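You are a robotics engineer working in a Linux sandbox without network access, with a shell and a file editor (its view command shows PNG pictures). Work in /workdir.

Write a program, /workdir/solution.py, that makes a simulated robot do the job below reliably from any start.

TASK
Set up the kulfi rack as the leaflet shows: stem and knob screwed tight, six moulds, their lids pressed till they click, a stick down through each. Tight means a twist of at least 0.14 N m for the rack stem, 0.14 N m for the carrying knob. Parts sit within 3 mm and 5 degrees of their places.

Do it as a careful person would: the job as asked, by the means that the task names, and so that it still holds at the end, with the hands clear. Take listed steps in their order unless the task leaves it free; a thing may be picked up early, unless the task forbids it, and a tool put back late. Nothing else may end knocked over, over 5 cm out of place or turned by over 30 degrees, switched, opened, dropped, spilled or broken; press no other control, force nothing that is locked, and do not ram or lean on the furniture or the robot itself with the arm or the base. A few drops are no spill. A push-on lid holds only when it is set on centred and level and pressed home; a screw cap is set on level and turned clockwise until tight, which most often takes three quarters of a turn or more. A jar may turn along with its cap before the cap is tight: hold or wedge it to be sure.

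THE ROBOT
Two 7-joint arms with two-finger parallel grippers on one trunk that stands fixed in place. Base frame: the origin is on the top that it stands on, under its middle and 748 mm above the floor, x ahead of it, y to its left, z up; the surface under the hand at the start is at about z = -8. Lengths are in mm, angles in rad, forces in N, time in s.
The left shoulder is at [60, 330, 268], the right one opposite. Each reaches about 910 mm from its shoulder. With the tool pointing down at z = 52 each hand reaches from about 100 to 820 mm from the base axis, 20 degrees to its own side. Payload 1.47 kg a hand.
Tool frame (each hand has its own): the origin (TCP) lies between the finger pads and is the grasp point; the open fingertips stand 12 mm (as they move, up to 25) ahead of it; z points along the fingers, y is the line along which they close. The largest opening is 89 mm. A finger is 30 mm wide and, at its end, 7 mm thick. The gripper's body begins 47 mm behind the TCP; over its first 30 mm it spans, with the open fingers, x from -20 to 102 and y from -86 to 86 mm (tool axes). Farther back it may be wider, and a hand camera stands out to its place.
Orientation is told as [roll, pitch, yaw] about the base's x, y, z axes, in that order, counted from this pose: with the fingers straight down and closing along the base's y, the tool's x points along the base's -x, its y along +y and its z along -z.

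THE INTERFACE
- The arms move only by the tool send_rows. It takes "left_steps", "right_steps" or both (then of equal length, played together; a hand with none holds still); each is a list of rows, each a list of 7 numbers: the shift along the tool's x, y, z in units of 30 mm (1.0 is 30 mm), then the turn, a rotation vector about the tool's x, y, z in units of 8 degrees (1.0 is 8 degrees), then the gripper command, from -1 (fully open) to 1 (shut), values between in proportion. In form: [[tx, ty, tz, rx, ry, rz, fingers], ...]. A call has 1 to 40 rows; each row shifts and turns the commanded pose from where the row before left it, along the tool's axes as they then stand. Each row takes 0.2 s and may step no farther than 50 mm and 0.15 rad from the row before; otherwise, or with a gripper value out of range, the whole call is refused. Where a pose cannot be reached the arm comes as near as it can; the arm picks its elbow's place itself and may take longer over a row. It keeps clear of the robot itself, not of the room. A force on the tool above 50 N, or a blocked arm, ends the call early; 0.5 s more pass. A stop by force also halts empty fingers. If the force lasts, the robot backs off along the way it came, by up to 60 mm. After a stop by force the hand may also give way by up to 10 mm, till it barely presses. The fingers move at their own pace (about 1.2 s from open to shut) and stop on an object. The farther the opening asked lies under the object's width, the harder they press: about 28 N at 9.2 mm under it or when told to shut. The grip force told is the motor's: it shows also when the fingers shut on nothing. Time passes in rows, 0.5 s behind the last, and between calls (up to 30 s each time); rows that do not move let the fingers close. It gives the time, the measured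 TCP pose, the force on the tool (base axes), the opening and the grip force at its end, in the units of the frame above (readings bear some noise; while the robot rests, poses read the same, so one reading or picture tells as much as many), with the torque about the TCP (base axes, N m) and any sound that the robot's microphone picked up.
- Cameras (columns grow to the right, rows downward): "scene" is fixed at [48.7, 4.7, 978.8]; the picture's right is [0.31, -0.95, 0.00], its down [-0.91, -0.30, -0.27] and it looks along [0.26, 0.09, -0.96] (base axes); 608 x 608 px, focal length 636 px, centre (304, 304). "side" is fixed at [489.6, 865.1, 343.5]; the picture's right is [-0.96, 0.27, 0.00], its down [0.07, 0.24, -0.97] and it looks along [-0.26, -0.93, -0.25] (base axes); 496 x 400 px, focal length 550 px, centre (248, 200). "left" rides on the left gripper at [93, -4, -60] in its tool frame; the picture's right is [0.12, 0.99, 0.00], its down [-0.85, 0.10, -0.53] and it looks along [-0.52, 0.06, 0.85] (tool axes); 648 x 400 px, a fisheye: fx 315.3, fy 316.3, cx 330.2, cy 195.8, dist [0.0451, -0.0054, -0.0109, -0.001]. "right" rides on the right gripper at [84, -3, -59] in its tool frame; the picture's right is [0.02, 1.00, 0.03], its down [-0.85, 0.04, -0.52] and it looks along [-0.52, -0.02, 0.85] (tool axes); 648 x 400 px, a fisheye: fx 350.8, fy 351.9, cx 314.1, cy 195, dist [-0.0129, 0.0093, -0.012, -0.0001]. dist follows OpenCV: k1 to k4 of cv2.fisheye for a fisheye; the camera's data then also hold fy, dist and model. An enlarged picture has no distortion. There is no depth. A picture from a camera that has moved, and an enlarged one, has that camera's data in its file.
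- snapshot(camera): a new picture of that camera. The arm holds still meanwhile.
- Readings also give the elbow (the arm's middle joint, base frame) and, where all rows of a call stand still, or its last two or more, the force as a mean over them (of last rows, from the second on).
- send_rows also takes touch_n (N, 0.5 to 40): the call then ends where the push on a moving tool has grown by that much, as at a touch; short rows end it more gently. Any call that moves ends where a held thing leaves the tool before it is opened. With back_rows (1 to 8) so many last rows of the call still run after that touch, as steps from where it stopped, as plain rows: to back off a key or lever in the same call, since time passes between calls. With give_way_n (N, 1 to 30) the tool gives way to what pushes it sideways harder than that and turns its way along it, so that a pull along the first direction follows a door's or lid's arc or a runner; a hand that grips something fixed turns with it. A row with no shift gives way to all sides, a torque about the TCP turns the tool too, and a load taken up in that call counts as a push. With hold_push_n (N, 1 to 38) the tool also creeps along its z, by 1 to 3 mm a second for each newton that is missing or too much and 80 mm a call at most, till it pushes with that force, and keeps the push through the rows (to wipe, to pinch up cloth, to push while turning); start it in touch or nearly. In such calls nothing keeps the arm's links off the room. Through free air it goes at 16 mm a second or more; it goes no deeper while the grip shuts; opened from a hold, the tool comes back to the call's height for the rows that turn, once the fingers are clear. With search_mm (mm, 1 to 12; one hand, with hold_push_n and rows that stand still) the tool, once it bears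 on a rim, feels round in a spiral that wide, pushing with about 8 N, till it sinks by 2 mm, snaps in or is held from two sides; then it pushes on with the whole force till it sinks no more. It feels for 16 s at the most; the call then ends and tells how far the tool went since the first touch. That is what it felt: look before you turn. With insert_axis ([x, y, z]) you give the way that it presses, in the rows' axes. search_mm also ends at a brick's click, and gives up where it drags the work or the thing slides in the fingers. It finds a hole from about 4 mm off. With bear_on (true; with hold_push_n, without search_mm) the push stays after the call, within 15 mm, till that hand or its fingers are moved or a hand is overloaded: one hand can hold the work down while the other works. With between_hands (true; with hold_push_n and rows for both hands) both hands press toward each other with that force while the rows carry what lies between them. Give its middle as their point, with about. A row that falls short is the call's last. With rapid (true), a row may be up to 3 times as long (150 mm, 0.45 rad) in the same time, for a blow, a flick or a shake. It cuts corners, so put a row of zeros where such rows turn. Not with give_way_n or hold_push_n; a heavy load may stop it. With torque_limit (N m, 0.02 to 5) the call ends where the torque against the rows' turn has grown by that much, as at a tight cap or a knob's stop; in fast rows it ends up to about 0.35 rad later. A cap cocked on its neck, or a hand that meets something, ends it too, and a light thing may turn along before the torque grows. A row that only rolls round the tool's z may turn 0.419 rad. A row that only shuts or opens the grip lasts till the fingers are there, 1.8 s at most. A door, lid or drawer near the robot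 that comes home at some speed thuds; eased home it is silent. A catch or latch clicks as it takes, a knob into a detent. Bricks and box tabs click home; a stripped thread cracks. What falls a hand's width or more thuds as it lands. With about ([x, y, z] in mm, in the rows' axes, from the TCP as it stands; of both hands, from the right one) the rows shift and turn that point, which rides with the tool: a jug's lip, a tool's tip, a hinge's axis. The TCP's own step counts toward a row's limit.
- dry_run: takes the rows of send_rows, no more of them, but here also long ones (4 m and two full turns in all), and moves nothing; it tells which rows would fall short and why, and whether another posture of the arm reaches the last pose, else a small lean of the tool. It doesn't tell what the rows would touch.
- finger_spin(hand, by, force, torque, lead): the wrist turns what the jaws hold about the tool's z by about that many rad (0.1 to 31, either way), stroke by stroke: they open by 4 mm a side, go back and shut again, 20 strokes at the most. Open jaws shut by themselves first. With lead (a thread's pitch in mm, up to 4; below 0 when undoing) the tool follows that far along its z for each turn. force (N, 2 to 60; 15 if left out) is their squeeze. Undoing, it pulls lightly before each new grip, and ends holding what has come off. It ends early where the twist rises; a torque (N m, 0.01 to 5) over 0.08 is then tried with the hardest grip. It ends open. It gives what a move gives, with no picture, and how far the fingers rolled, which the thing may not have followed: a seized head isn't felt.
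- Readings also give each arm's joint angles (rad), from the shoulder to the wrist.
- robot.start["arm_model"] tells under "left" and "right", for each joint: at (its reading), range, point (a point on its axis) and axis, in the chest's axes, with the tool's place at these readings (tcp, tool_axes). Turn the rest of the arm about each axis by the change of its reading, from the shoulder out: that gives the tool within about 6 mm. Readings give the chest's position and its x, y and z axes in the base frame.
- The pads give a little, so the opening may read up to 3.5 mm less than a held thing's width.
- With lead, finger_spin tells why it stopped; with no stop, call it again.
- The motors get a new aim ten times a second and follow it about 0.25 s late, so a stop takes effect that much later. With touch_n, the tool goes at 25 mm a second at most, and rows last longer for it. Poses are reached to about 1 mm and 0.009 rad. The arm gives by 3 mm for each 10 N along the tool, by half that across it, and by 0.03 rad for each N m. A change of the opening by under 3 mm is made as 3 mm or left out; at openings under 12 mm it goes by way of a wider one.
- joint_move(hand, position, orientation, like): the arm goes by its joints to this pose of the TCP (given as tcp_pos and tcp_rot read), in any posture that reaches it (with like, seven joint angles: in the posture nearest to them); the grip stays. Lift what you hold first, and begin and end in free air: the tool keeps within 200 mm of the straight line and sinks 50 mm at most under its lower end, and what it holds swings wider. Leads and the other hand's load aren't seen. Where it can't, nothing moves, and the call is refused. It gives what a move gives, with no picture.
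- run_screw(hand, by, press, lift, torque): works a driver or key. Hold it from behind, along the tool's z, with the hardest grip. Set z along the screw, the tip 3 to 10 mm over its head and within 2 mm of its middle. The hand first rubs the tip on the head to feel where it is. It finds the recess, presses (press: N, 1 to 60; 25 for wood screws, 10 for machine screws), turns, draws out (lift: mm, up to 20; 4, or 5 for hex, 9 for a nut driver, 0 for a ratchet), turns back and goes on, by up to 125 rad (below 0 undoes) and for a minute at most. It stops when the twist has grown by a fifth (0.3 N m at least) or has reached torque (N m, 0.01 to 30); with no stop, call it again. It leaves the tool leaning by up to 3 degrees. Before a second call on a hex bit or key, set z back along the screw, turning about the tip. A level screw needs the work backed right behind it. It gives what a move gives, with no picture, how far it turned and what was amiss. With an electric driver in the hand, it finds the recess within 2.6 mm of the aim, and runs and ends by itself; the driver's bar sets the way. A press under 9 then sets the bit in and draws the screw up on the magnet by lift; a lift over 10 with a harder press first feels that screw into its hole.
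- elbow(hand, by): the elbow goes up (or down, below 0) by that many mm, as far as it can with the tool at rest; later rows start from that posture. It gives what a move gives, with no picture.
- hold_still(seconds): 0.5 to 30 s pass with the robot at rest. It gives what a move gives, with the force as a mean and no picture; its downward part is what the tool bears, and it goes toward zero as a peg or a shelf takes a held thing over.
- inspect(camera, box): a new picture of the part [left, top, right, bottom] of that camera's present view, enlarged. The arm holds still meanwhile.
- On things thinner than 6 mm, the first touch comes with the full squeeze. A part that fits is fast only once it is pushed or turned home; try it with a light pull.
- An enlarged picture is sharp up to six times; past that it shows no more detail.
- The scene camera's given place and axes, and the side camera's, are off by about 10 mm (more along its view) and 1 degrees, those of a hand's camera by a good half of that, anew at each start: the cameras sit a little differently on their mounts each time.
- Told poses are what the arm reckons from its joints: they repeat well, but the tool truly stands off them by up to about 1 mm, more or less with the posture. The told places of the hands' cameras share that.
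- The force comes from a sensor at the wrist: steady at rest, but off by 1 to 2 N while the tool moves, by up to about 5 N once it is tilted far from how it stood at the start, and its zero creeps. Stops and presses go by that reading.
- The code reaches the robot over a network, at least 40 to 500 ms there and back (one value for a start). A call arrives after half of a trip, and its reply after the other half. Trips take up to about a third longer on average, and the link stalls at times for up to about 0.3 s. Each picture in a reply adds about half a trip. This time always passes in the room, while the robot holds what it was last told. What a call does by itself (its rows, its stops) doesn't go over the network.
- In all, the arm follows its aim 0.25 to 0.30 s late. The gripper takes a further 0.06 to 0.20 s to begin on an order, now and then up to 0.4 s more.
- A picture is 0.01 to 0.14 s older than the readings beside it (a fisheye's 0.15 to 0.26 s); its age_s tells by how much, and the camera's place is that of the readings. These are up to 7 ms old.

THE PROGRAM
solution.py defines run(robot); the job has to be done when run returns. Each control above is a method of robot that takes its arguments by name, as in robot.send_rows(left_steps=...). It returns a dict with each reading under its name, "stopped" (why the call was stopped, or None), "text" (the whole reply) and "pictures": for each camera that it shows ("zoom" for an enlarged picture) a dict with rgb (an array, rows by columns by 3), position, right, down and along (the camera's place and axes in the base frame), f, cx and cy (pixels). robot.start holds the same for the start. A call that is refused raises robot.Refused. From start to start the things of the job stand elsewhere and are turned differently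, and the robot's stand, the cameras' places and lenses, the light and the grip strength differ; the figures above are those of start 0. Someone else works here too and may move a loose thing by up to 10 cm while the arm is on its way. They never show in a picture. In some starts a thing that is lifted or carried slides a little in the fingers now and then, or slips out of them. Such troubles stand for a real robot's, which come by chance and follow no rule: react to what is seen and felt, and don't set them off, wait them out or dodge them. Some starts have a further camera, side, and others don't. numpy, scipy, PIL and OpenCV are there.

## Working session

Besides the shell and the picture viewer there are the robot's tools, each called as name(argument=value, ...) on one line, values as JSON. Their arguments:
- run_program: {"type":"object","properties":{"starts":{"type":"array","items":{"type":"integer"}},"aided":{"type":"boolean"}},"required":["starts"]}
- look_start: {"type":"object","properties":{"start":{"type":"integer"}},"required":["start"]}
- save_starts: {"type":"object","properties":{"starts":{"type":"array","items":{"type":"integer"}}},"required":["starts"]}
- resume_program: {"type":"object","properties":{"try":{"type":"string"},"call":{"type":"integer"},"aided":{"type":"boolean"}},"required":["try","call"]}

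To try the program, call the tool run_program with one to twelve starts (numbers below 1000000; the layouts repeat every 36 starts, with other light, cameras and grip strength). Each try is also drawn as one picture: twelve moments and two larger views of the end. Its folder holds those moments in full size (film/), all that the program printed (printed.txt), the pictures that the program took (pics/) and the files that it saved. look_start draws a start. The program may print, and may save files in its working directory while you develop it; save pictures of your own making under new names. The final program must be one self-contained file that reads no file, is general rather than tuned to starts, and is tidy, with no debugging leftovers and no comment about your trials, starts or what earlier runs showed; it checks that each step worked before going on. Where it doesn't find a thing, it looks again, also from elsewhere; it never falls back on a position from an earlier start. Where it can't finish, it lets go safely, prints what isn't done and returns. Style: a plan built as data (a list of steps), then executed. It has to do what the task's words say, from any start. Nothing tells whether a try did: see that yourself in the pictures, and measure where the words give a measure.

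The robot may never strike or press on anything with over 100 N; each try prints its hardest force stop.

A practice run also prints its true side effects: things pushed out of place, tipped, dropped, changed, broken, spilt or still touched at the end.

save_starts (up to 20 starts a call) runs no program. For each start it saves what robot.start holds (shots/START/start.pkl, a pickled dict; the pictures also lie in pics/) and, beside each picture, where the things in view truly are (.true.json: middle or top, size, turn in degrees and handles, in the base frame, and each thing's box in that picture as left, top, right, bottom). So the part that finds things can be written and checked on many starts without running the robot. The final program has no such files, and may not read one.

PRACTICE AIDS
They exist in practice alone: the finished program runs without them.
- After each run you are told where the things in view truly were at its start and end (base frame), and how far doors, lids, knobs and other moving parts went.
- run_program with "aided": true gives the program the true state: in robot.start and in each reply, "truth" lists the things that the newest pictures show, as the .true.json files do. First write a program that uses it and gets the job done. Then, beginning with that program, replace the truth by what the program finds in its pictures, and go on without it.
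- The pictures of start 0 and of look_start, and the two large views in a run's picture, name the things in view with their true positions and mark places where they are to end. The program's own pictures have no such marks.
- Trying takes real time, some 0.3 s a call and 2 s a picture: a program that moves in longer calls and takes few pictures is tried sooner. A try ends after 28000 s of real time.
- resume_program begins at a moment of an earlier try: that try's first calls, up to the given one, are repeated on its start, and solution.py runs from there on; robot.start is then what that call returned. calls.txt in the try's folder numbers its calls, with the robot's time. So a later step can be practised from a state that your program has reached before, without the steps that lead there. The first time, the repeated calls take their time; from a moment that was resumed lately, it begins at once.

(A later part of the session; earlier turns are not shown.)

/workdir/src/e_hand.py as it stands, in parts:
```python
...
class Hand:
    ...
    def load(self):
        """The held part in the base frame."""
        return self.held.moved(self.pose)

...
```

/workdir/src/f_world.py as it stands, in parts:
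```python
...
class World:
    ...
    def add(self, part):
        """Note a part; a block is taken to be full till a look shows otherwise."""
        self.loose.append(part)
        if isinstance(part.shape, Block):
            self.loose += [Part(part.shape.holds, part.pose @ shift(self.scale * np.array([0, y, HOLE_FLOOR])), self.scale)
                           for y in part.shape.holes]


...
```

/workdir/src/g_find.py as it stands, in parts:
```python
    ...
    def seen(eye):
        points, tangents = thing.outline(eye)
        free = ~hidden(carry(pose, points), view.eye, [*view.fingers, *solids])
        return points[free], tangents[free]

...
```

run_program(starts=[0,1,2,3,4,7,11,15,18,26,30,32], aided=true)

```text
start 0: the program ran to its end; ended at 2087 s after 1112 calls; force stops 0; side effects: kulfi stick is still touched; picture: runs/019_start0/film.png
truly, at the start (base frame, mm): mould rack middle [256.0, 92.0, 30.0], turned -109.0 degrees; kulfi mould middle [273.0, 395.0, 38.0], turned 24.0 degrees; bamboo stick middle [440.0, 28.0, 66.0], turned 77.0 degrees; kulfi mould middle [265.0, 333.0, 38.0], turned -154.0 degrees; bamboo stick middle [449.0, 71.0, 66.0], turned 82.0 degrees; kulfi mould middle [244.0, 213.0, 38.0], turned -78.0 degrees; bamboo stick middle [459.0, 115.0, 66.0], turned 77.0 degrees; kulfi mould middle [219.0, 406.0, 38.0], turned 56.0 degrees; bamboo stick middle [469.0, 158.0, 66.0], turned 77.0 degrees; kulfi mould middle [400.0, 150.0, 38.0], turned -122.0 degrees; bamboo stick middle [478.0, 197.0, 66.0], turned 93.0 degrees; kulfi mould middle [331.0, 284.0, 38.0], turned 139.0 degrees; bamboo stick middle [489.0, 245.0, 66.0], turned 57.0 degrees; rack stem middle [429.0, -53.0, 57.0],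 turned -110.0 degrees; carrying knob middle [315.0, -137.0, 15.0], turned -131.0 degrees; mould lid middle [74.0, 94.0, 0.0], turned 167.0 degrees
truly, at the end (base frame, mm): mould rack middle [262.0, 89.0, 30.0], turned -109.0 degrees; kulfi mould middle [241.0, 30.0, 43.0], turned -52.0 degrees; bamboo stick middle [322.0, 101.0, 71.0], turned 91.0 degrees; kulfi mould middle [201.0, 76.0, 43.0], turned 127.0 degrees; bamboo stick middle [282.0, 148.0, 71.0], turned 143.0 degrees; kulfi mould middle [323.0, 101.0, 43.0], turned -34.0 degrees; bamboo stick middle [222.0, 136.0, 71.0], turned 53.0 degrees; kulfi mould middle [303.0, 42.0, 43.0], turned 8.0 degrees; bamboo stick middle [264.0, 25.0, 193.0], turned 59.0 degrees; kulfi mould middle [281.0, 147.0, 43.0], turned -19.0 degrees; bamboo stick middle [481.0, 197.0, 66.0], turned 93.0 degrees; kulfi mould middle [221.0, 136.0, 43.0], turned -89.0 degrees; bamboo stick middle [489.0, 246.0, 66.0], turned 57.0 degrees; rack stem middle [262.0, 89.0, 102.0], turned 77.0 degrees; carrying knob middle [262.0, 89.0, 161.0], turned 125.0 degrees; mould lid middle [221.0, 136.0, 83.0], turned -122.0 degrees
ved
   rack [260.   89.6  -0.9] [ 0.1  0.1 11.1] share 0.43
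   rack [260.   89.6  -0.9] [ 0.1  0.1 11.1] share 0.43
   rack [260.5  89.3  -1.1] [ 0.1  0.  11.4] share 0.52
put stick 4 in: the rack has been moved
   rack [260.1  89.6  -1.1] [ 0.1  0.1 11.1] share 0.43
   rack [260.1  89.6  -1.1] [ 0.1  0.1 11.1] share 0.43
   rack [260.6  89.7  -1.1] [ 0.1  0.  11.4] share 0.52
put stick 4 in: the rack has been moved
Not done: put stick 4 in; put stick 5 in; put stick 6 in; take the hands clear

start 1: the program ran to its end; ended at 971 s after 598 calls; force stops 0; side effects: kulfi lid is still touched; picture: runs/019_start1/film.png
truly, at the start (base frame, mm): mould rack middle [297.0, 25.0, 35.0], turned -15.0 degrees; kulfi mould middle [227.0, 355.0, 43.0], turned -104.0 degrees; bamboo stick middle [481.0, -5.0, 72.0], turned 93.0 degrees; kulfi mould middle [174.0, 183.0, 43.0], turned 144.0 degrees; bamboo stick middle [474.0, 42.0, 72.0], turned 95.0 degrees; kulfi mould middle [120.0, 46.0, 35.0], turned -65.0 degrees; bamboo stick middle [477.0, 88.0, 72.0], turned 93.0 degrees; kulfi mould middle [232.0, 276.0, 43.0], turned 60.0 degrees; bamboo stick middle [475.0, 133.0, 72.0], turned 93.0 degrees; kulfi mould middle [389.0, 166.0, 43.0], turned 145.0 degrees; bamboo stick middle [471.0, 177.0, 72.0], turned 93.0 degrees; kulfi mould middle [422.0, 270.0, 43.0], turned 97.0 degrees; bamboo stick middle [471.0, 227.0, 72.0], turned 93.0 degrees; rack stem middle [469.0, -83.0, 63.0], turned -50.0 degrees; carrying knob middle [469.0, -206.0, 19.0], turned -147.0 degrees; mould lid middle [312.0, -172.0, 11.0], turned 105.0 degrees
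truly, at the end (base frame, mm): mould rack middle [298.0, 28.0, 35.0], turned -1.0 degrees; kulfi mould middle [363.0, 27.0, 48.0], turned -137.0 degrees; bamboo stick middle [482.0, -4.0, 72.0], turned 93.0 degrees; kulfi mould middle [234.0, 28.0, 48.0], turned -20.0 degrees; bamboo stick middle [474.0, 42.0, 72.0], turned 94.0 degrees; kulfi mould middle [266.0, 84.0, 48.0], turned 13.0 degrees; bamboo stick middle [478.0, 89.0, 72.0], turned 93.0 degrees; kulfi mould middle [266.0, -27.0, 48.0], turned -22.0 degrees; bamboo stick middle [475.0, 133.0, 72.0], turned 93.0 degrees; kulfi mould middle [331.0, 85.0, 48.0], turned -147.0 degrees; bamboo stick middle [471.0, 177.0, 72.0], turned 93.0 degrees; kulfi mould middle [330.0, -29.0, 48.0], turned 132.0 degrees; bamboo stick middle [471.0, 228.0, 72.0], turned 93.0 degrees; rack stem middle [298.0, 28.0, 109.0], turned 54.0 degrees; carrying knob middle [298.0, 28.0, 171.0], turned -33.0 degrees; mould lid middle [234.0, 28.0, 90.0], turned -148.0 degrees
27.9   3.1] [ 0.1 -0.1 58.9] share 0.40
   rack [298.3  28.    2.8] [ 0.3 -0.2 59.3] share 0.49
set lid 6 on: the rack has been moved
   rack [298.7  27.7   3. ] [ 0.2 -0.1 58.9] share 0.41
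   rack [298.7  27.6   3. ] [ 0.1 -0.1 58.9] share 0.42
   rack [298.4  27.8   2.8] [ 0.3 -0.2 59.4] share 0.49
set lid 6 on: the rack has been moved
Not done: set lid 6 on; click lid 6 home; put stick 1 in; put stick 2 in; put stick 3 in; put stick 4 in; put stick 5 in; put stick 6 in; take the hands clear

start 2: the program ran to its end; ended at 1036 s after 640 calls; force stops 0; side effects: none; picture: runs/019_start2/film.png
truly, at the start (base frame, mm): mould rack middle [330.0, 68.0, 30.0], turned -93.0 degrees; kulfi mould middle [181.0, 69.0, 30.0], turned -115.0 degrees; bamboo stick middle [512.0, 52.0, 65.0], turned 90.0 degrees; kulfi mould middle [200.0, 321.0, 37.0], turned 105.0 degrees; bamboo stick middle [512.0, 97.0, 65.0], turned 90.0 degrees; kulfi mould middle [296.0, 349.0, 37.0], turned -65.0 degrees; bamboo stick middle [512.0, 142.0, 65.0], turned 90.0 degrees; kulfi mould middle [163.0, 200.0, 30.0], turned 50.0 degrees; bamboo stick middle [512.0, 185.0, 65.0], turned 90.0 degrees; kulfi mould middle [447.0, 113.0, 37.0], turned 71.0 degrees; bamboo stick middle [513.0, 228.0, 65.0], turned 90.0 degrees; kulfi mould middle [427.0, 317.0, 37.0], turned -33.0 degrees; bamboo stick middle [513.0, 274.0, 65.0], turned 90.0 degrees; rack stem middle [515.0, -24.0, 57.0], turned -102.0 degrees; carrying knob middle [547.0, -117.0, 15.0], turned -120.0 degrees; mould lid middle [303.0, -145.0, 7.0], turned 175.0 degrees
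truly, at the end (base frame, mm): mould rack middle [332.0, 72.0, 30.0], turned -92.0 degrees; kulfi mould middle [335.0, 133.0, 42.0], turned -50.0 degrees; bamboo stick middle [387.0, 100.0, 70.0], turned 109.0 degrees; kulfi mould middle [385.0, 39.0, 42.0], turned 118.0 degrees; bamboo stick middle [334.0, 134.0, 70.0], turned 36.0 degrees; kulfi mould middle [330.0, 10.0, 42.0], turned 0.0 degrees; bamboo stick middle [280.0, 104.0, 70.0], turned 66.0 degrees; kulfi mould middle [280.0, 105.0, 42.0], turned -135.0 degrees; bamboo stick middle [277.0, 43.0, 70.0], turned 58.0 degrees; kulfi mould middle [387.0, 101.0, 42.0], turned -15.0 degrees; bamboo stick middle [330.0, 11.0, 70.0], turned -2.0 degrees; kulfi mould middle [277.0, 43.0, 42.0], turned -19.0 degrees; bamboo stick middle [385.0, 39.0, 70.0], turned -123.0 degrees; rack stem middle [332.0, 72.0, 101.0], turned -34.0 degrees; carrying knob middle [332.0, 72.0, 159.0], turned -57.0 degrees; mould lid middle [335.0, 133.0, 82.0], turned -130.0 degrees
f base, trunk or arm so far: 57 N']
  #637 t=1029.5 send_rows ['hardest press of base, trunk or arm so far: 57 N']
  #638 t=1030.6 hold_still ['hardest press of base, trunk or arm so far: 57 N']
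   examine stick [383.7  38.8  69.2] tilt 0.1 moved [-1.  -0.1  0. ] share 0.66
== [put stick 6 in] call 639 sim 1031 real 1637 cpu 168
  #640 t=1036.1 joint_move ['hardest press of base, trunk or arm so far: 57 N']
== [take the hands clear] call 640 sim 1036 real 1640 cpu 168
The kulfi rack is set up.

start 3: the program ran to its end; ended at 966 s after 614 calls; force stops 0; side effects: kulfi stick is still touched; picture: runs/019_start3/film.png
truly, at the start (base frame, mm): mould rack middle [254.0, -40.0, 32.0], turned -171.0 degrees; kulfi mould middle [263.0, 89.0, 39.0], turned 51.0 degrees; bamboo stick middle [492.0, -51.0, 67.0], turned 99.0 degrees; kulfi mould middle [205.0, 173.0, 39.0], turned -101.0 degrees; bamboo stick middle [486.0, -7.0, 67.0], turned 99.0 degrees; kulfi mould middle [178.0, 249.0, 39.0], turned -115.0 degrees; bamboo stick middle [479.0, 36.0, 67.0], turned 99.0 degrees; kulfi mould middle [127.0, 84.0, 31.0], turned 20.0 degrees; bamboo stick middle [472.0, 79.0, 67.0], turned 99.0 degrees; kulfi mould middle [395.0, 103.0, 39.0], turned 114.0 degrees; bamboo stick middle [464.0, 127.0, 67.0], turned 81.0 degrees; kulfi mould middle [316.0, 292.0, 39.0], turned -5.0 degrees; bamboo stick middle [458.0, 166.0, 67.0], turned 99.0 degrees; rack stem middle [492.0, -122.0, 58.0], turned -142.0 degrees; carrying knob middle [550.0, -240.0, 17.0], turned 61.0 degrees; mould lid middle [338.0, -291.0, 9.0], turned 110.0 degrees
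truly, at the end (base frame, mm): mould rack middle [256.0, -37.0, 32.0], turned -163.0 degrees; kulfi mould middle [313.0, -18.0, 44.0], turned -107.0 degrees; bamboo stick middle [278.0, -79.0, 193.0], turned 27.0 degrees; kulfi mould middle [211.0, 5.0, 44.0], turned 26.0 degrees; bamboo stick middle [314.0, -18.0, 72.0], turned 148.0 degrees; kulfi mould middle [242.0, -97.0, 44.0], turned 172.0 degrees; bamboo stick middle [269.0, 23.0, 72.0], turned -171.0 degrees; kulfi mould middle [269.0, 23.0, 44.0], turned 79.0 degrees; bamboo stick middle [472.0, 79.0, 67.0], turned 99.0 degrees; kulfi mould middle [197.0, -54.0, 44.0], turned 139.0 degrees; bamboo stick middle [465.0, 127.0, 67.0], turned 81.0 degrees; kulfi mould middle [301.0, -78.0, 44.0], turned 31.0 degrees; bamboo stick middle [459.0, 166.0, 67.0], turned 99.0 degrees; rack stem middle [256.0, -37.0, 102.0], turned -4.0 degrees; carrying knob middle [256.0, -37.0, 160.0], turned 168.0 degrees; mould lid middle [197.0, -54.0, 84.0], turned 176.0 degrees
.8 -36.4   1.1] [-0.  -0.1 17.4] share 0.40
   rack [256.8 -36.4   1.1] [-0.  -0.1 17.4] share 0.40
   rack [256.3 -36.8   1. ] [-0.2 -0.1 17.2] share 0.52
put stick 3 in: the rack has been moved
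   rack [256.6 -36.2   1.1] [ 0.  -0.1 17.5] share 0.39
   rack [256.6 -36.2   1.1] [ 0.  -0.1 17.5] share 0.38
   rack [256.6 -36.7   0.8] [-0.2 -0.1 17.2] share 0.52
put stick 3 in: the rack has been moved
Not done: put stick 3 in; put stick 4 in; put stick 5 in; put stick 6 in; take the hands clear

start 4: the program ran to its end; ended at 486 s after 224 calls; force stops 0; side effects: none; picture: runs/019_start4/film.png
truly, at the start (base frame, mm): mould rack middle [295.0, 20.0, 36.0], turned -81.0 degrees; kulfi mould middle [293.0, 298.0, 45.0], turned -60.0 degrees; bamboo stick middle [495.0, -8.0, 76.0], turned 97.0 degrees; kulfi mould middle [120.0, 152.0, 37.0], turned 68.0 degrees; bamboo stick middle [489.0, 41.0, 76.0], turned 97.0 degrees; kulfi mould middle [115.0, 55.0, 37.0], turned 72.0 degrees; bamboo stick middle [483.0, 90.0, 76.0], turned 97.0 degrees; kulfi mould middle [271.0, 196.0, 45.0], turned -134.0 degrees; bamboo stick middle [477.0, 138.0, 76.0], turned 97.0 degrees; kulfi mould middle [365.0, 223.0, 45.0], turned -35.0 degrees; bamboo stick middle [471.0, 187.0, 76.0], turned 97.0 degrees; kulfi mould middle [545.0, 304.0, 15.0], turned 92.0 degrees; bamboo stick middle [465.0, 236.0, 76.0], turned 97.0 degrees; rack stem middle [500.0, -72.0, 66.0], turned -148.0 degrees; carrying knob middle [423.0, 42.0, 20.0], turned -68.0 degrees; mould lid middle [104.0, -174.0, 3.0], turned 143.0 degrees
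truly, at the end (base frame, mm): mould rack middle [295.0, 21.0, 36.0], turned -81.0 degrees; kulfi mould middle [293.0, 298.0, 45.0], turned -60.0 degrees; bamboo stick middle [495.0, -8.0, 76.0], turned 97.0 degrees; kulfi mould middle [120.0, 152.0, 37.0], turned 68.0 degrees; bamboo stick middle [489.0, 41.0, 76.0], turned 97.0 degrees; kulfi mould middle [115.0, 55.0, 37.0], turned 72.0 degrees; bamboo stick middle [483.0, 90.0, 76.0], turned 97.0 degrees; kulfi mould middle [271.0, 196.0, 45.0], turned -134.0 degrees; bamboo stick middle [477.0, 138.0, 76.0], turned 97.0 degrees; kulfi mould middle [365.0, 223.0, 45.0], turned -35.0 degrees; bamboo stick middle [471.0, 187.0, 76.0], turned 97.0 degrees; kulfi mould middle [545.0, 304.0, 15.0], turned 92.0 degrees; bamboo stick middle [465.0, 236.0, 76.0], turned 97.0 degrees; rack stem middle [295.0, 21.0, 116.0], turned 144.0 degrees; carrying knob middle [423.0, 42.0, 20.0], turned -68.0 degrees; mould lid middle [104.0, -174.0, 3.0], turned 143.0 degrees
be reached
Not done: set the knob on; screw the knob tight; stand the rack firmly on the mat; put mould 1 in; put mould 2 in; put mould 3 in; put mould 4 in; put mould 5 in; put mould 6 in; set lid 1 on; click lid 1 home; set lid 2 on; click lid 2 home; set lid 3 on; click lid 3 home; set lid 4 on; click lid 4 home; set lid 5 on; click lid 5 home; set lid 6 on; click lid 6 home; put stick 1 in; put stick 2 in; put stick 3 in; put stick 4 in; put stick 5 in; put stick 6 in; take the hands clear

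start 7: the program ran to its end; ended at 630 s after 373 calls; force stops 0; side effects: the hand isn't clear of kulfi knob; picture: runs/019_start7/film.png
truly, at the start (base frame, mm): mould rack middle [247.0, -113.0, 36.0], turned 53.0 degrees; kulfi mould middle [207.0, 61.0, 44.0], turned 106.0 degrees; bamboo stick middle [484.0, -58.0, 72.0], turned 102.0 degrees; kulfi mould middle [155.0, 199.0, 44.0], turned -159.0 degrees; bamboo stick middle [475.0, -14.0, 72.0], turned 102.0 degrees; kulfi mould middle [209.0, 181.0, 44.0], turned 6.0 degrees; bamboo stick middle [461.0, 29.0, 72.0], turned 108.0 degrees; kulfi mould middle [97.0, 64.0, 17.0], turned 117.0 degrees; bamboo stick middle [456.0, 73.0, 72.0], turned 102.0 degrees; kulfi mould middle [381.0, 64.0, 44.0], turned -171.0 degrees; bamboo stick middle [443.0, 115.0, 72.0], turned 101.0 degrees; kulfi mould middle [269.0, 167.0, 44.0], turned -35.0 degrees; bamboo stick middle [438.0, 161.0, 72.0], turned 102.0 degrees; rack stem middle [511.0, -184.0, 63.0], turned 139.0 degrees; carrying knob middle [437.0, -125.0, 21.0], turned -64.0 degrees; mould lid middle [254.0, -419.0, 11.0], turned 16.0 degrees
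truly, at the end (base frame, mm): mould rack middle [249.0, -116.0, 36.0], turned 56.0 degrees; kulfi mould middle [284.0, -65.0, 49.0], turned -142.0 degrees; bamboo stick middle [484.0, -58.0, 72.0], turned 102.0 degrees; kulfi mould middle [277.0, -172.0, 49.0], turned -128.0 degrees; bamboo stick middle [475.0, -13.0, 72.0], turned 102.0 degrees; kulfi mould middle [215.0, -168.0, 49.0], turned -27.0 degrees; bamboo stick middle [461.0, 29.0, 72.0], turned 108.0 degrees; kulfi mould middle [97.0, 64.0, 17.0], turned 117.0 degrees; bamboo stick middle [456.0, 73.0, 72.0], turned 102.0 degrees; kulfi mould middle [221.0, -61.0, 49.0], turned -78.0 degrees; bamboo stick middle [442.0, 116.0, 72.0], turned 102.0 degrees; kulfi mould middle [187.0, -112.0, 49.0], turned -150.0 degrees; bamboo stick middle [438.0, 161.0, 72.0], turned 102.0 degrees; rack stem middle [249.0, -116.0, 107.0], turned -119.0 degrees; carrying knob middle [249.0, -116.0, 166.0], turned 129.0 degrees; mould lid middle [253.0, -419.0, 11.0], turned 16.0 degrees
put mould 6 in: a mould can't be reached
put mould 6 in: a mould can't be reached
put mould 6 in: a mould can't be reached
put mould 6 in: a mould can't be reached
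Not done: put mould 6 in; set lid 1 on; click lid 1 home; set lid 2 on; click lid 2 home; set lid 3 on; click lid 3 home; set lid 4 on; click lid 4 home; set lid 5 on; click lid 5 home; set lid 6 on; click lid 6 home; put stick 1 in; put stick 2 in; put stick 3 in; put stick 4 in; put stick 5 in; put stick 6 in; take the hands clear

start 11: the program ran to its end; ended at 920 s after 573 calls; force stops 0; side effects: kulfi lid is still touched; picture: runs/019_start11/film.png
truly, at the start (base frame, mm): mould rack middle [213.0, -9.0, 32.0], turned 152.0 degrees; kulfi mould middle [133.0, 240.0, 32.0], turned 128.0 degrees; bamboo stick middle [483.0, -74.0, 66.0], turned 94.0 degrees; kulfi mould middle [252.0, 204.0, 39.0], turned 74.0 degrees; bamboo stick middle [483.0, -35.0, 66.0], turned 94.0 degrees; kulfi mould middle [242.0, 308.0, 39.0], turned -81.0 degrees; bamboo stick middle [482.0, 8.0, 66.0], turned 94.0 degrees; kulfi mould middle [322.0, 183.0, 39.0], turned -14.0 degrees; bamboo stick middle [475.0, 50.0, 66.0], turned 94.0 degrees; kulfi mould middle [400.0, 115.0, 39.0], turned 70.0 degrees; bamboo stick middle [472.0, 96.0, 66.0], turned 94.0 degrees; kulfi mould middle [406.0, 297.0, 39.0], turned -106.0 degrees; bamboo stick middle [469.0, 135.0, 66.0], turned 94.0 degrees; rack stem middle [469.0, -156.0, 58.0], turned 157.0 degrees; carrying knob middle [357.0, 52.0, 18.0], turned 60.0 degrees; mould lid middle [223.0, -183.0, 10.0], turned -90.0 degrees
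truly, at the end (base frame, mm): mould rack middle [240.0, -22.0, 32.0], turned 161.0 degrees; kulfi mould middle [296.0, -41.0, 44.0], turned -134.0 degrees; bamboo stick middle [483.0, -74.0, 66.0], turned 94.0 degrees; kulfi mould middle [184.0, -2.0, 44.0], turned -59.0 degrees; bamboo stick middle [485.0, -35.0, 66.0], turned 94.0 degrees; kulfi mould middle [195.0, -60.0, 44.0], turned -142.0 degrees; bamboo stick middle [482.0, 7.0, 66.0], turned 94.0 degrees; kulfi mould middle [228.0, 36.0, 44.0], turned 64.0 degrees; bamboo stick middle [475.0, 49.0, 66.0], turned 94.0 degrees; kulfi mould middle [285.0, 17.0, 44.0], turned 6.0 degrees; bamboo stick middle [472.0, 96.0, 66.0], turned 94.0 degrees; kulfi mould middle [251.0, -81.0, 44.0], turned -97.0 degrees; bamboo stick middle [469.0, 134.0, 66.0], turned 94.0 degrees; rack stem middle [240.0, -22.0, 101.0], turned -65.0 degrees; carrying knob middle [240.0, -22.0, 157.0], turned -37.0 degrees; mould lid middle [285.0, 17.0, 83.0], turned -103.0 degrees
re 0.44
   rack [240.2 -22.8   2.7] [-0.4  0.1 40.4] share 0.54
set lid 5 on: the rack has been moved
   rack [240.5 -22.8   2.8] [-0.2 -0.  40.6] share 0.45
   rack [240.4 -22.7   2.8] [-0.1 -0.1 40.6] share 0.44
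   rack [240.4 -22.9   2.7] [-0.4  0.1 40.4] share 0.54
set lid 5 on: the rack has been moved
Not done: set lid 5 on; click lid 5 home; set lid 6 on; click lid 6 home; put stick 1 in; put stick 2 in; put stick 3 in; put stick 4 in; put stick 5 in; put stick 6 in; take the hands clear

start 15: the program ran to its end; ended at 317 s after 186 calls; force stops 0; side effects: none; picture: runs/019_start15/film.png
truly, at the start (base frame, mm): mould rack middle [198.0, 58.0, 30.0], turned -91.0 degrees; kulfi mould middle [260.0, 221.0, 40.0], turned 161.0 degrees; bamboo stick middle [507.0, -23.0, 68.0], turned 78.0 degrees; kulfi mould middle [324.0, 243.0, 40.0], turned 162.0 degrees; bamboo stick middle [520.0, 21.0, 68.0], turned 78.0 degrees; kulfi mould middle [396.0, 145.0, 40.0], turned 169.0 degrees; bamboo stick middle [526.0, 66.0, 68.0], turned 78.0 degrees; kulfi mould middle [336.0, 355.0, 40.0], turned -143.0 degrees; bamboo stick middle [535.0, 111.0, 68.0], turned 78.0 degrees; kulfi mould middle [457.0, 109.0, 40.0], turned -31.0 degrees; bamboo stick middle [549.0, 154.0, 68.0], turned 78.0 degrees; kulfi mould middle [408.0, 327.0, 40.0], turned 153.0 degrees; bamboo stick middle [554.0, 200.0, 68.0], turned 78.0 degrees; rack stem middle [501.0, -116.0, 60.0], turned -53.0 degrees; carrying knob middle [383.0, -107.0, 17.0], turned -146.0 degrees; mould lid middle [286.0, -109.0, 9.0], turned 29.0 degrees
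truly, at the end (base frame, mm): mould rack middle [198.0, 58.0, 30.0], turned -89.0 degrees; kulfi mould middle [261.0, 221.0, 40.0], turned 161.0 degrees; bamboo stick middle [507.0, -23.0, 68.0], turned 78.0 degrees; kulfi mould middle [324.0, 243.0, 40.0], turned 162.0 degrees; bamboo stick middle [520.0, 21.0, 68.0], turned 78.0 degrees; kulfi mould middle [396.0, 145.0, 40.0], turned 169.0 degrees; bamboo stick middle [525.0, 66.0, 68.0], turned 78.0 degrees; kulfi mould middle [336.0, 355.0, 40.0], turned -143.0 degrees; bamboo stick middle [535.0, 111.0, 68.0], turned 78.0 degrees; kulfi mould middle [457.0, 109.0, 40.0], turned -31.0 degrees; bamboo stick middle [549.0, 154.0, 68.0], turned 78.0 degrees; kulfi mould middle [408.0, 327.0, 40.0], turned 153.0 degrees; bamboo stick middle [554.0, 200.0, 68.0], turned 78.0 degrees; rack stem middle [193.0, 59.0, 103.0], turned 146.0 degrees; carrying knob middle [383.0, -107.0, 17.0], turned -146.0 degrees; mould lid middle [286.0, -109.0, 9.0], turned 29.0 degrees
crew the stem tight; set the knob on; screw the knob tight; stand the rack firmly on the mat; put mould 1 in; put mould 2 in; put mould 3 in; put mould 4 in; put mould 5 in; put mould 6 in; set lid 1 on; click lid 1 home; set lid 2 on; click lid 2 home; set lid 3 on; click lid 3 home; set lid 4 on; click lid 4 home; set lid 5 on; click lid 5 home; set lid 6 on; click lid 6 home; put stick 1 in; put stick 2 in; put stick 3 in; put stick 4 in; put stick 5 in; put stick 6 in; take the hands clear

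start 18: the program ran to its end; ended at 621 s after 370 calls; force stops 0; side effects: none; picture: runs/019_start18/film.png
truly, at the start (base frame, mm): mould rack middle [204.0, 94.0, 28.0], turned 81.0 degrees; kulfi mould middle [314.0, 346.0, 37.0], turned 36.0 degrees; bamboo stick middle [512.0, 61.0, 66.0], turned 83.0 degrees; kulfi mould middle [224.0, 460.0, 29.0], turned 112.0 degrees; bamboo stick middle [518.0, 106.0, 66.0], turned 83.0 degrees; kulfi mould middle [207.0, 346.0, 29.0], turned -39.0 degrees; bamboo stick middle [524.0, 151.0, 66.0], turned 83.0 degrees; kulfi mould middle [186.0, 220.0, 9.0], turned 88.0 degrees; bamboo stick middle [529.0, 196.0, 66.0], turned 83.0 degrees; kulfi mould middle [462.0, 170.0, 37.0], turned -121.0 degrees; bamboo stick middle [535.0, 241.0, 66.0], turned 83.0 degrees; kulfi mould middle [377.0, 391.0, 37.0], turned 130.0 degrees; bamboo stick middle [541.0, 286.0, 66.0], turned 83.0 degrees; rack stem middle [517.0, -46.0, 57.0], turned 38.0 degrees; carrying knob middle [517.0, -115.0, 14.0], turned 176.0 degrees; mould lid middle [234.0, -120.0, 6.0], turned 166.0 degrees
truly, at the end (base frame, mm): mould rack middle [287.0, 89.0, 29.0], turned 81.0 degrees; kulfi mould middle [297.0, 152.0, 42.0], turned 111.0 degrees; bamboo stick middle [512.0, 61.0, 66.0], turned 83.0 degrees; kulfi mould middle [278.0, 26.0, 42.0], turned 25.0 degrees; bamboo stick middle [518.0, 106.0, 66.0], turned 83.0 degrees; kulfi mould middle [237.0, 129.0, 42.0], turned 124.0 degrees; bamboo stick middle [524.0, 151.0, 66.0], turned 83.0 degrees; kulfi mould middle [186.0, 220.0, 9.0], turned 88.0 degrees; bamboo stick middle [529.0, 196.0, 66.0], turned 83.0 degrees; kulfi mould middle [347.0, 112.0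, 42.0], turned 152.0 degrees; bamboo stick middle [535.0, 241.0, 66.0], turned 83.0 degrees; kulfi mould middle [228.0, 65.0, 42.0], turned 85.0 degrees; bamboo stick middle [541.0, 286.0, 66.0], turned 83.0 degrees; rack stem middle [287.0, 89.0, 102.0], turned 157.0 degrees; carrying knob middle [287.0, 89.0, 162.0], turned -51.0 degrees; mould lid middle [235.0, -120.0, 6.0], turned 166.0 degrees
put mould 6 in: a mould can't be reached
put mould 6 in: a mould can't be reached
put mould 6 in: a mould can't be reached
put mould 6 in: a mould can't be reached
Not done: put mould 6 in; set lid 1 on; click lid 1 home; set lid 2 on; click lid 2 home; set lid 3 on; click lid 3 home; set lid 4 on; click lid 4 home; set lid 5 on; click lid 5 home; set lid 6 on; click lid 6 home; put stick 1 in; put stick 2 in; put stick 3 in; put stick 4 in; put stick 5 in; put stick 6 in; take the hands clear

start 26: the program ran to its end; ended at 1792 s after 854 calls; force stops 0; side effects: none; picture: runs/019_start26/film.png
truly, at the start (base frame, mm): mould rack middle [323.0, 48.0, 29.0], turned -94.0 degrees; kulfi mould middle [118.0, 92.0, 29.0], turned 43.0 degrees; bamboo stick middle [550.0, 244.0, 64.0], turned -97.0 degrees; kulfi mould middle [220.0, 359.0, 9.0], turned -92.0 degrees; bamboo stick middle [540.0, 202.0, 64.0], turned -97.0 degrees; kulfi mould middle [347.0, 262.0, 37.0], turned -39.0 degrees; bamboo stick middle [535.0, 159.0, 64.0], turned -97.0 degrees; kulfi mould middle [211.0, 299.0, 10.0], turned -101.0 degrees; bamboo stick middle [530.0, 116.0, 64.0], turned -97.0 degrees; kulfi mould middle [421.0, 213.0, 37.0], turned 134.0 degrees; bamboo stick middle [524.0, 73.0, 64.0], turned -97.0 degrees; kulfi mould middle [470.0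, 344.0, 37.0], turned -165.0 degrees; bamboo stick middle [519.0, 30.0, 64.0], turned -97.0 degrees; rack stem middle [491.0, -95.0, 55.0], turned 55.0 degrees; carrying knob middle [430.0, 111.0, 15.0], turned 89.0 degrees; mould lid middle [189.0, 164.0, -1.0], turned 14.0 degrees
truly, at the end (base frame, mm): mould rack middle [325.0, 50.0, 29.0], turned -98.0 degrees; kulfi mould middle [334.0, 111.0, 41.0], turned -136.0 degrees; bamboo stick middle [550.0, 244.0, 64.0], turned -97.0 degrees; kulfi mould middle [220.0, 359.0, 9.0], turned -92.0 degrees; bamboo stick middle [540.0, 202.0, 64.0], turned -97.0 degrees; kulfi mould middle [277.0, 88.0, 41.0], turned 82.0 degrees; bamboo stick middle [535.0, 159.0, 64.0], turned -97.0 degrees; kulfi mould middle [211.0, 299.0, 10.0], turned -101.0 degrees; bamboo stick middle [529.0, 116.0, 64.0], turned -97.0 degrees; kulfi mould middle [382.0, 73.0, 41.0], turned -166.0 degrees; bamboo stick middle [524.0, 73.0, 64.0], turned -97.0 degrees; kulfi mould middle [268.0, 28.0, 41.0], turned -153.0 degrees; bamboo stick middle [519.0, 30.0, 64.0], turned -97.0 degrees; rack stem middle [325.0, 50.0, 99.0], turned 74.0 degrees; carrying knob middle [325.0, 50.0, 156.0], turned 120.0 degrees; mould lid middle [189.0, 164.0, -1.0], turned 14.0 degrees
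a mould can't be reached
put mould 5 in: a mould can't be reached
put mould 5 in: a mould can't be reached
put mould 5 in: a mould can't be reached
Not done: put mould 5 in; put mould 6 in; set lid 1 on; click lid 1 home; set lid 2 on; click lid 2 home; set lid 3 on; click lid 3 home; set lid 4 on; click lid 4 home; set lid 5 on; click lid 5 home; set lid 6 on; click lid 6 home; put stick 1 in; put stick 2 in; put stick 3 in; put stick 4 in; put stick 5 in; put stick 6 in; take the hands clear

start 30: the program ran to its end; ended at 928 s after 455 calls; force stops 0; side effects: none; picture: runs/019_start30/film.png
truly, at the start (base frame, mm): mould rack middle [306.0, -52.0, 30.0], turned -96.0 degrees; kulfi mould middle [372.0, 264.0, 38.0], turned 63.0 degrees; bamboo stick middle [490.0, -97.0, 66.0], turned 71.0 degrees; kulfi mould middle [107.0, 95.0, 30.0], turned -178.0 degrees; bamboo stick middle [506.0, -59.0, 66.0], turned 71.0 degrees; kulfi mould middle [165.0, 13.0, 30.0], turned -165.0 degrees; bamboo stick middle [520.0, -17.0, 66.0], turned 71.0 degrees; kulfi mould middle [222.0, 254.0, 10.0], turned -49.0 degrees; bamboo stick middle [532.0, 27.0, 66.0], turned 71.0 degrees; kulfi mould middle [438.0, -21.0, 38.0], turned -76.0 degrees; bamboo stick middle [548.0, 73.0, 66.0], turned 71.0 degrees; kulfi mould middle [461.0, 259.0, 38.0], turned 84.0 degrees; bamboo stick middle [561.0, 112.0, 66.0], turned 71.0 degrees; rack stem middle [484.0, -186.0, 57.0], turned -140.0 degrees; carrying knob middle [494.0, -267.0, 15.0], turned -110.0 degrees; mould lid middle [195.0, -176.0, 7.0], turned 65.0 degrees
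truly, at the end (base frame, mm): mould rack middle [308.0, -54.0, 30.0], turned -88.0 degrees; kulfi mould middle [255.0, -89.0, 43.0], turned 78.0 degrees; bamboo stick middle [490.0, -97.0, 66.0], turned 71.0 degrees; kulfi mould middle [251.0, -25.0, 43.0], turned 58.0 degrees; bamboo stick middle [506.0, -59.0, 66.0], turned 71.0 degrees; kulfi mould middle [305.0, 9.0, 43.0], turned -90.0 degrees; bamboo stick middle [522.0, -17.0, 66.0], turned 71.0 degrees; kulfi mould middle [222.0, 254.0, 10.0], turned -49.0 degrees; bamboo stick middle [532.0, 27.0, 66.0], turned 71.0 degrees; kulfi mould middle [361.0, -20.0, 43.0], turned -131.0 degrees; bamboo stick middle [548.0, 73.0, 66.0], turned 71.0 degrees; kulfi mould middle [310.0, -118.0, 43.0], turned 68.0 degrees; bamboo stick middle [560.0, 112.0, 66.0], turned 71.0 degrees; rack stem middle [308.0, -54.0, 102.0], turned 152.0 degrees; carrying knob middle [308.0, -54.0, 162.0], turned 18.0 degrees; mould lid middle [195.0, -176.0, 7.0], turned 65.0 degrees
put mould 6 in: a mould can't be reached
put mould 6 in: a mould can't be reached
put mould 6 in: a mould can't be reached
put mould 6 in: a mould can't be reached
Not done: put mould 6 in; set lid 1 on; click lid 1 home; set lid 2 on; click lid 2 home; set lid 3 on; click lid 3 home; set lid 4 on; click lid 4 home; set lid 5 on; click lid 5 home; set lid 6 on; click lid 6 home; put stick 1 in; put stick 2 in; put stick 3 in; put stick 4 in; put stick 5 in; put stick 6 in; take the hands clear

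start 32: the program ran to its end; ended at 1208 s after 693 calls; force stops 0; side effects: kulfi stick is still touched; picture: runs/019_start32/film.png
truly, at the start (base frame, mm): mould rack middle [226.0, 12.0, 29.0], turned -98.0 degrees; kulfi mould middle [272.0, 145.0, 37.0], turned -45.0 degrees; bamboo stick middle [505.0, -33.0, 64.0], turned 88.0 degrees; kulfi mould middle [294.0, 305.0, 37.0], turned 111.0 degrees; bamboo stick middle [507.0, 10.0, 64.0], turned 88.0 degrees; kulfi mould middle [357.0, 211.0, 37.0], turned 154.0 degrees; bamboo stick middle [509.0, 54.0, 64.0], turned 88.0 degrees; kulfi mould middle [162.0, 186.0, 29.0], turned -47.0 degrees; bamboo stick middle [511.0, 97.0, 64.0], turned 88.0 degrees; kulfi mould middle [460.0, 151.0, 37.0], turned -176.0 degrees; bamboo stick middle [513.0, 141.0, 64.0], turned 88.0 degrees; kulfi mould middle [549.0, 236.0, 37.0], turned -7.0 degrees; bamboo stick middle [514.0, 184.0, 64.0], turned 88.0 degrees; rack stem middle [472.0, -140.0, 56.0], turned -33.0 degrees; carrying knob middle [475.0, -257.0, 15.0], turned -21.0 degrees; mould lid middle [154.0, -223.0, 3.0], turned 142.0 degrees
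truly, at the end (base frame, mm): mould rack middle [265.0, -1.0, 29.0], turned -102.0 degrees; kulfi mould middle [321.0, 19.0, 42.0], turned -17.0 degrees; bamboo stick middle [277.0, 59.0, 69.0], turned 52.0 degrees; kulfi mould middle [252.0, -59.0, 42.0], turned 67.0 degrees; bamboo stick middle [322.0, 19.0, 69.0], turned 138.0 degrees; kulfi mould middle [219.0, 40.0, 42.0], turned -100.0 degrees; bamboo stick middle [275.0, -52.0, 176.0], turned 93.0 degrees; kulfi mould middle [277.0, 59.0, 42.0], turned 100.0 degrees; bamboo stick middle [510.0, 97.0, 64.0], turned 87.0 degrees; kulfi mould middle [207.0, -19.0, 42.0], turned -149.0 degrees; bamboo stick middle [512.0, 141.0, 64.0], turned 87.0 degrees; kulfi mould middle [310.0, -41.0, 42.0], turned -51.0 degrees; bamboo stick middle [514.0, 184.0, 64.0], turned 87.0 degrees; rack stem middle [265.0, -1.0, 99.0], turned 91.0 degrees; carrying knob middle [265.0, -1.0, 157.0], turned -134.0 degrees; mould lid middle [310.0, -41.0, 81.0], turned 50.0 degrees
.6  -0.4  -1.3] [-0.4 -0.1 18.3] share 0.41
   rack [264.6  -0.2  -1.1] [ 0.   0.  18.3] share 0.40
   rack [264.5  -0.6  -1.5] [-0.5 -0.1 18.4] share 0.53
put stick 3 in: the rack has been moved
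   rack [264.5  -0.3  -1.4] [-0.4 -0.  18.3] share 0.40
   rack [264.5  -0.2  -1.2] [ 0.   0.  18.3] share 0.42
   rack [264.6  -0.4  -1.3] [-0.5 -0.1 18.4] share 0.53
put stick 3 in: the rack has been moved
Not done: put stick 3 in; put stick 4 in; put stick 5 in; put stick 6 in; take the hands clear
```

```bash
cd /workdir/w && cat > sum.py <<'E'
"""troubles and odd replies of the runs that match"""
import sys,glob,re
for d in sorted(glob.glob('/workdir/runs/%s'%sys.argv[1]),key=lambda d:(d.split('/')[-1][:3],int(d.split('start')[-1]))):
    L=[l for l in open(d+'/printed.txt').read().split('\n') if l]
    print('##',d.split('/')[-1],[l for l in L if l.startswith('==')][-1:]); seen=set(); 
    for l in L:
        if l.startswith(('   ','==','  pick','survey','[','Not done','The kulfi')) and not l.startswith('    '): continue
        if 'torque grew' in l or re.search(r"\['heard: snap'(, 'hardest[^']*')?\]",l): continue
        k=re.sub(r'#\d+ t=[\d.]+ \w+','',l)
        if k in seen: continue
        seen.add(k); print(l[:int(sys.argv[2]) if len(sys.argv)>2 else 210])
E
python sum.py '019*'
```

```text
## 019_start0 ['== [put stick 3 in] call 1033 sim 1966 real 2797 cpu 592']
find the parts: no clear way was found
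  #446 REFUSED joint_move it found no way there; nothing moved
  #451 REFUSED joint_move it found no way there; nothing moved
  #454 REFUSED joint_move it found no way there; nothing moved
  #465 t=1039.9 send_rows ["right hand out of reach, approached as far as the arm can: row 6 (row 6: the arm would meet the robot's body; short by 31.0 mm and 0.0 rad)"]
  #466 t=1040.7 send_rows ["right hand out of reach, approached as far as the arm can: row 1 (row 1: the arm would meet the robot's body; short by 32.0 mm and 0.0 rad)"]
  #467 t=1041.4 send_rows ["right hand out of reach, approached as far as the arm can: row 1 (row 1: the arm would meet the robot's body; short by 33.0 mm and 0.0 rad)"]
  #479 t=1064.1 send_rows ["right hand out of reach, approached as far as the arm can: row 5 (row 5: the arm would meet the robot's body; short by 29.0 mm and 0.0 rad)"]
put stick 4 in: the rack has been moved
## 019_start1 ['== [click lid 5 home] call 514 sim 824 real 1458 cpu 143']
put mould 6 in: the rack has been moved
set lid 1 on: the rack has been moved
set lid 6 on: the rack has been moved
## 019_start2 ['== [take the hands clear] call 640 sim 1036 real 1640 cpu 168']
  #438 t=699.0 send_rows ['the right forearm leant on something, up to 85 N', 'hardest press of base, trunk or arm so far: 57 N', 'stopped in row 3 (right hand): the arm was blocked (forearm on something outsid
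set lid 5 on: stopped in row 3 (right hand): the arm was blocked (forearm on something outside); the commanded pose is now the measured one
  #439 t=704.0 joint_move ['the right forearm leant on something, up to 10 N', 'hardest press of base, trunk or arm so far: 57 N']
  #440 t=705.0 send_rows ['hardest press of base, trunk or arm so far: 57 N']
  #581 t=938.7 send_rows ['right hand out of reach, approached as far as the arm can: row 5 (row 5: the arm is stretched; short by 19.0 mm and 0.0 rad)', 'hardest press of base, trunk or arm so far: 57 N']
  #582 t=939.5 send_rows ['right hand out of reach, approached as far as the arm can: row 1 (row 1: the arm is stretched; short by 15.0 mm and 0.0 rad)', 'hardest press of base, trunk or arm so far: 57 N']
  #583 t=940.4 send_rows ['right hand out of reach, approached as far as the arm can: row 1 (row 1: the arm is stretched; short by 14.0 mm and 0.0 rad)', 'hardest press of base, trunk or arm so far: 57 N']
put stick 5 in: the arm fell short
  #602 t=971.4 send_rows ['right hand out of reach, approached as far as the arm can: row 1 (row 1: the arm is stretched; short by 9.0 mm and 0.035 rad)', 'hardest press of base, trunk or arm so far: 57 N']
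  #603 t=972.4 send_rows ['right hand out of reach, approached as far as the arm can: row 1 (row 1: the arm is stretched; short by 8.0 mm and 0.035 rad)', 'hardest press of base, trunk or arm so far: 57 N']
  #604 t=973.3 send_rows ['right hand out of reach, approached as far as the arm can: row 1 (row 1: the arm is stretched; short by 7.0 mm and 0.017 rad)', 'hardest press of base, trunk or arm so far: 57 N']
put stick 6 in: the arm fell short
put stick 6 in: the rack has been moved
## 019_start3 ['== [put stick 2 in] call 529 sim 833 real 1438 cpu 135']
put mould 3 in: the mould has been moved
put stick 3 in: the rack has been moved
## 019_start4 ['== [screw the stem tight] call 223 sim 486 real 901 cpu 201']
  #82 REFUSED joint_move it found no way there; nothing moved
set the knob on: a knob can't be reached
## 019_start7 ['== [put mould 5 in] call 373 sim 630 real 1130 cpu 102']
put mould 1 in: the rack has been moved
put mould 6 in: a mould can't be reached
## 019_start11 ['== [click lid 4 home] call 487 sim 773 real 1334 cpu 123']
  #55 REFUSED joint_move it found no way there; nothing moved
  steady -14.739208654124297 [21.  -3.  -0.8] []
put mould 5 in: the fingers missed the mould
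set lid 5 on: the rack has been moved
## 019_start15 ['== [set the stem on] call 105 sim 187 real 380 cpu 57']
screw the stem tight: the rack wasn't found again
## 019_start18 ['== [put mould 5 in] call 370 sim 621 real 1119 cpu 99']
  steady -77.4098040352892 [81.  -3.   1.8] []
put mould 6 in: a mould can't be reached
## 019_start26 ['== [put mould 4 in] call 853 sim 1791 real 2430 cpu 659']
  #259 t=618.1 send_rows ["right hand out of reach, approached as far as the arm can: row 2 (row 2: the arm would meet the robot's body; short by 22.0 mm and 0.0 rad)"]
  #260 t=618.9 send_rows ["right hand out of reach, approached as far as the arm can: row 1 (row 1: the arm would meet the robot's body; short by 22.0 mm and 0.0 rad)"]
  #267 t=632.7 send_rows ["right hand out of reach, approached as far as the arm can: row 2 (row 2: the arm would meet the robot's body; short by 23.0 mm and 0.0 rad)"]
  #268 t=633.5 send_rows ["right hand out of reach, approached as far as the arm can: row 1 (row 1: the arm would meet the robot's body; short by 24.0 mm and 0.0 rad)"]
  #269 t=634.3 send_rows ["right hand out of reach, approached as far as the arm can: row 1 (row 1: the arm would meet the robot's body; short by 23.0 mm and 0.0 rad)"]
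  #705 REFUSED joint_move it found no way there; nothing moved
put mould 2 in: the fingers missed the mould
put mould 5 in: a mould can't be reached
## 019_start30 ['== [put mould 5 in] call 454 sim 928 real 1475 cpu 324']
  #50 REFUSED joint_move it found no way there; nothing moved
put mould 6 in: a mould can't be reached
## 019_start32 ['== [put stick 2 in] call 607 sim 1064 real 1682 cpu 167']
  steady -28.409487772381 [33. -3. -1.] []
set lid 3 on: the rack has been moved
put stick 2 in: the rack has been moved
put stick 3 in: the rack has been moved
```

```bash
cd /workdir/w && cat > calls.py <<'E'
import sys,pickle,numpy as np
np.set_printoptions(suppress=True,precision=2,linewidth=200)
log,S=pickle.load(open('/workdir/runs/%s/log.pkl'%sys.argv[1],'rb'))
base=S[-1]['call']-0 if False else 0
n=int(sys.argv[4]) if len(sys.argv)>4 else 0
for name,k,o in log:
    n+=not isinstance(o,str)
    if not int(sys.argv[2])<=n<=int(sys.argv[3]): continue
    h=k.get('hand') or k.get('camera') or ('left' if 'left_steps' in k else 'right' if 'right_steps' in k else None)
    if isinstance(o,str): print(n,'REFUSED',name,h,np.array(k.get('position')),np.array(k.get('like'))); continue
    if name in('snapshot','inspect','hold_still'): print(n,name,h); continue
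    print(n,name[:5],h[0],len(k.get(h+'_steps',[])) or '',k.get('touch_n',''),np.round(o[h+'_tcp_pos'],1),'q',np.array(o[h+'_joint angles']),'w',o[h+'_width'],'F',np.round(o[h+'_ft_force']),('like',np.array(k['like'])) if 'like' in k and np.abs(np.array(k['like'])-o[h+'_joint angles']).max()>0.15 else '',(o['stopped'] or '')[:60])
E
python calls.py 019_start2 432 441; python calls.py 019_start2 578 583;  python calls.py 019_start2 599 603
```

```text
432 hold_still None
433 inspect right
434 joint r   [ 225.8 -212.4  125.7] q [ 0.76 -0.68  0.17  2.92 -0.21  1.12 -0.08] w 59.2 F [-1.  1.  0.]  
435 send_ r 1  [ 226.1 -212.5   86.9] q [ 0.73 -0.55  0.2   2.98 -0.25  0.94 -0.02] w 59.2 F [-1.  1.  0.]  
436 hold_still None
437 inspect right
438 send_ r 3  [ 222.4 -214.7   60.6] q [ 1.17 -0.73 -0.38  3.16 -0.84  0.86  0.47] w 59.2 F [-0.  1.  0.]  stopped in row 3 (right hand): the arm was blocked (forearm 
439 joint r   [ 509.1 -205.3  128. ] q [ 0.39  0.18 -0.02  2.12 -0.31  0.95 -1.06] w 59.2 F [-1.  1.  0.]  
440 send_ r 1  [ 508.4 -205.8   89.1] q [ 0.39  0.24 -0.02  2.17 -0.34  0.84 -1.03] w 59.2 F [-0.  1.  0.]  
441 hold_still None
578 send_ r 1  [514.7 227.  169.4] q [ 0.87  0.97  0.05  0.77 -0.07  1.32 -2.57] w 18.0 F [-0.  1.  1.]  
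579 send_ r 10 5.0 [515.4 227.1 129.9] q [ 0.87  0.99  0.06  0.85 -0.07  1.23 -2.56] w 18.0 F [-0.  1.  0.]  
580 send_ r 1  [515.5 227.4 130.3] q [ 0.87  0.99  0.06  0.85 -0.07  1.23 -2.56] w 4.4 F [-0.  1.  1.]  
581 send_ r 5  [513.9 226.  210.7] q [ 0.89  1.07  0.03  0.46 -0.05  1.52 -2.58] w 4.4 F [-0.  1.  1.]  
582 send_ r 1  [513.7 225.5 214.1] q [ 0.89  1.09  0.02  0.43 -0.05  1.55 -2.58] w 4.4 F [-0.  1.  1.]  
583 send_ r 1  [513.4 224.3 217.7] q [ 0.89  1.09  0.02  0.42 -0.05  1.56 -2.58] w 4.4 F [-0.  1.  1.]  
599 send_ r 1  [507.6 270.3 191. ] q [ 0.84  0.95  0.27  0.81 -0.36  1.18 -2.57] w 18.0 F [-0.  1.  1.]  
600 hold_still None
601 inspect right
602 send_ r 1  [513.  274.1 178. ] q [ 0.89  1.15  0.27  0.46 -0.35  1.36 -2.63] w 18.0 F [-1.  1.  1.]  
603 send_ r 1  [512.8 273.7 175.1] q [ 0.91  1.18  0.23  0.41 -0.32  1.38 -2.65] w 18.0 F [-0.  1.  1.]  
```

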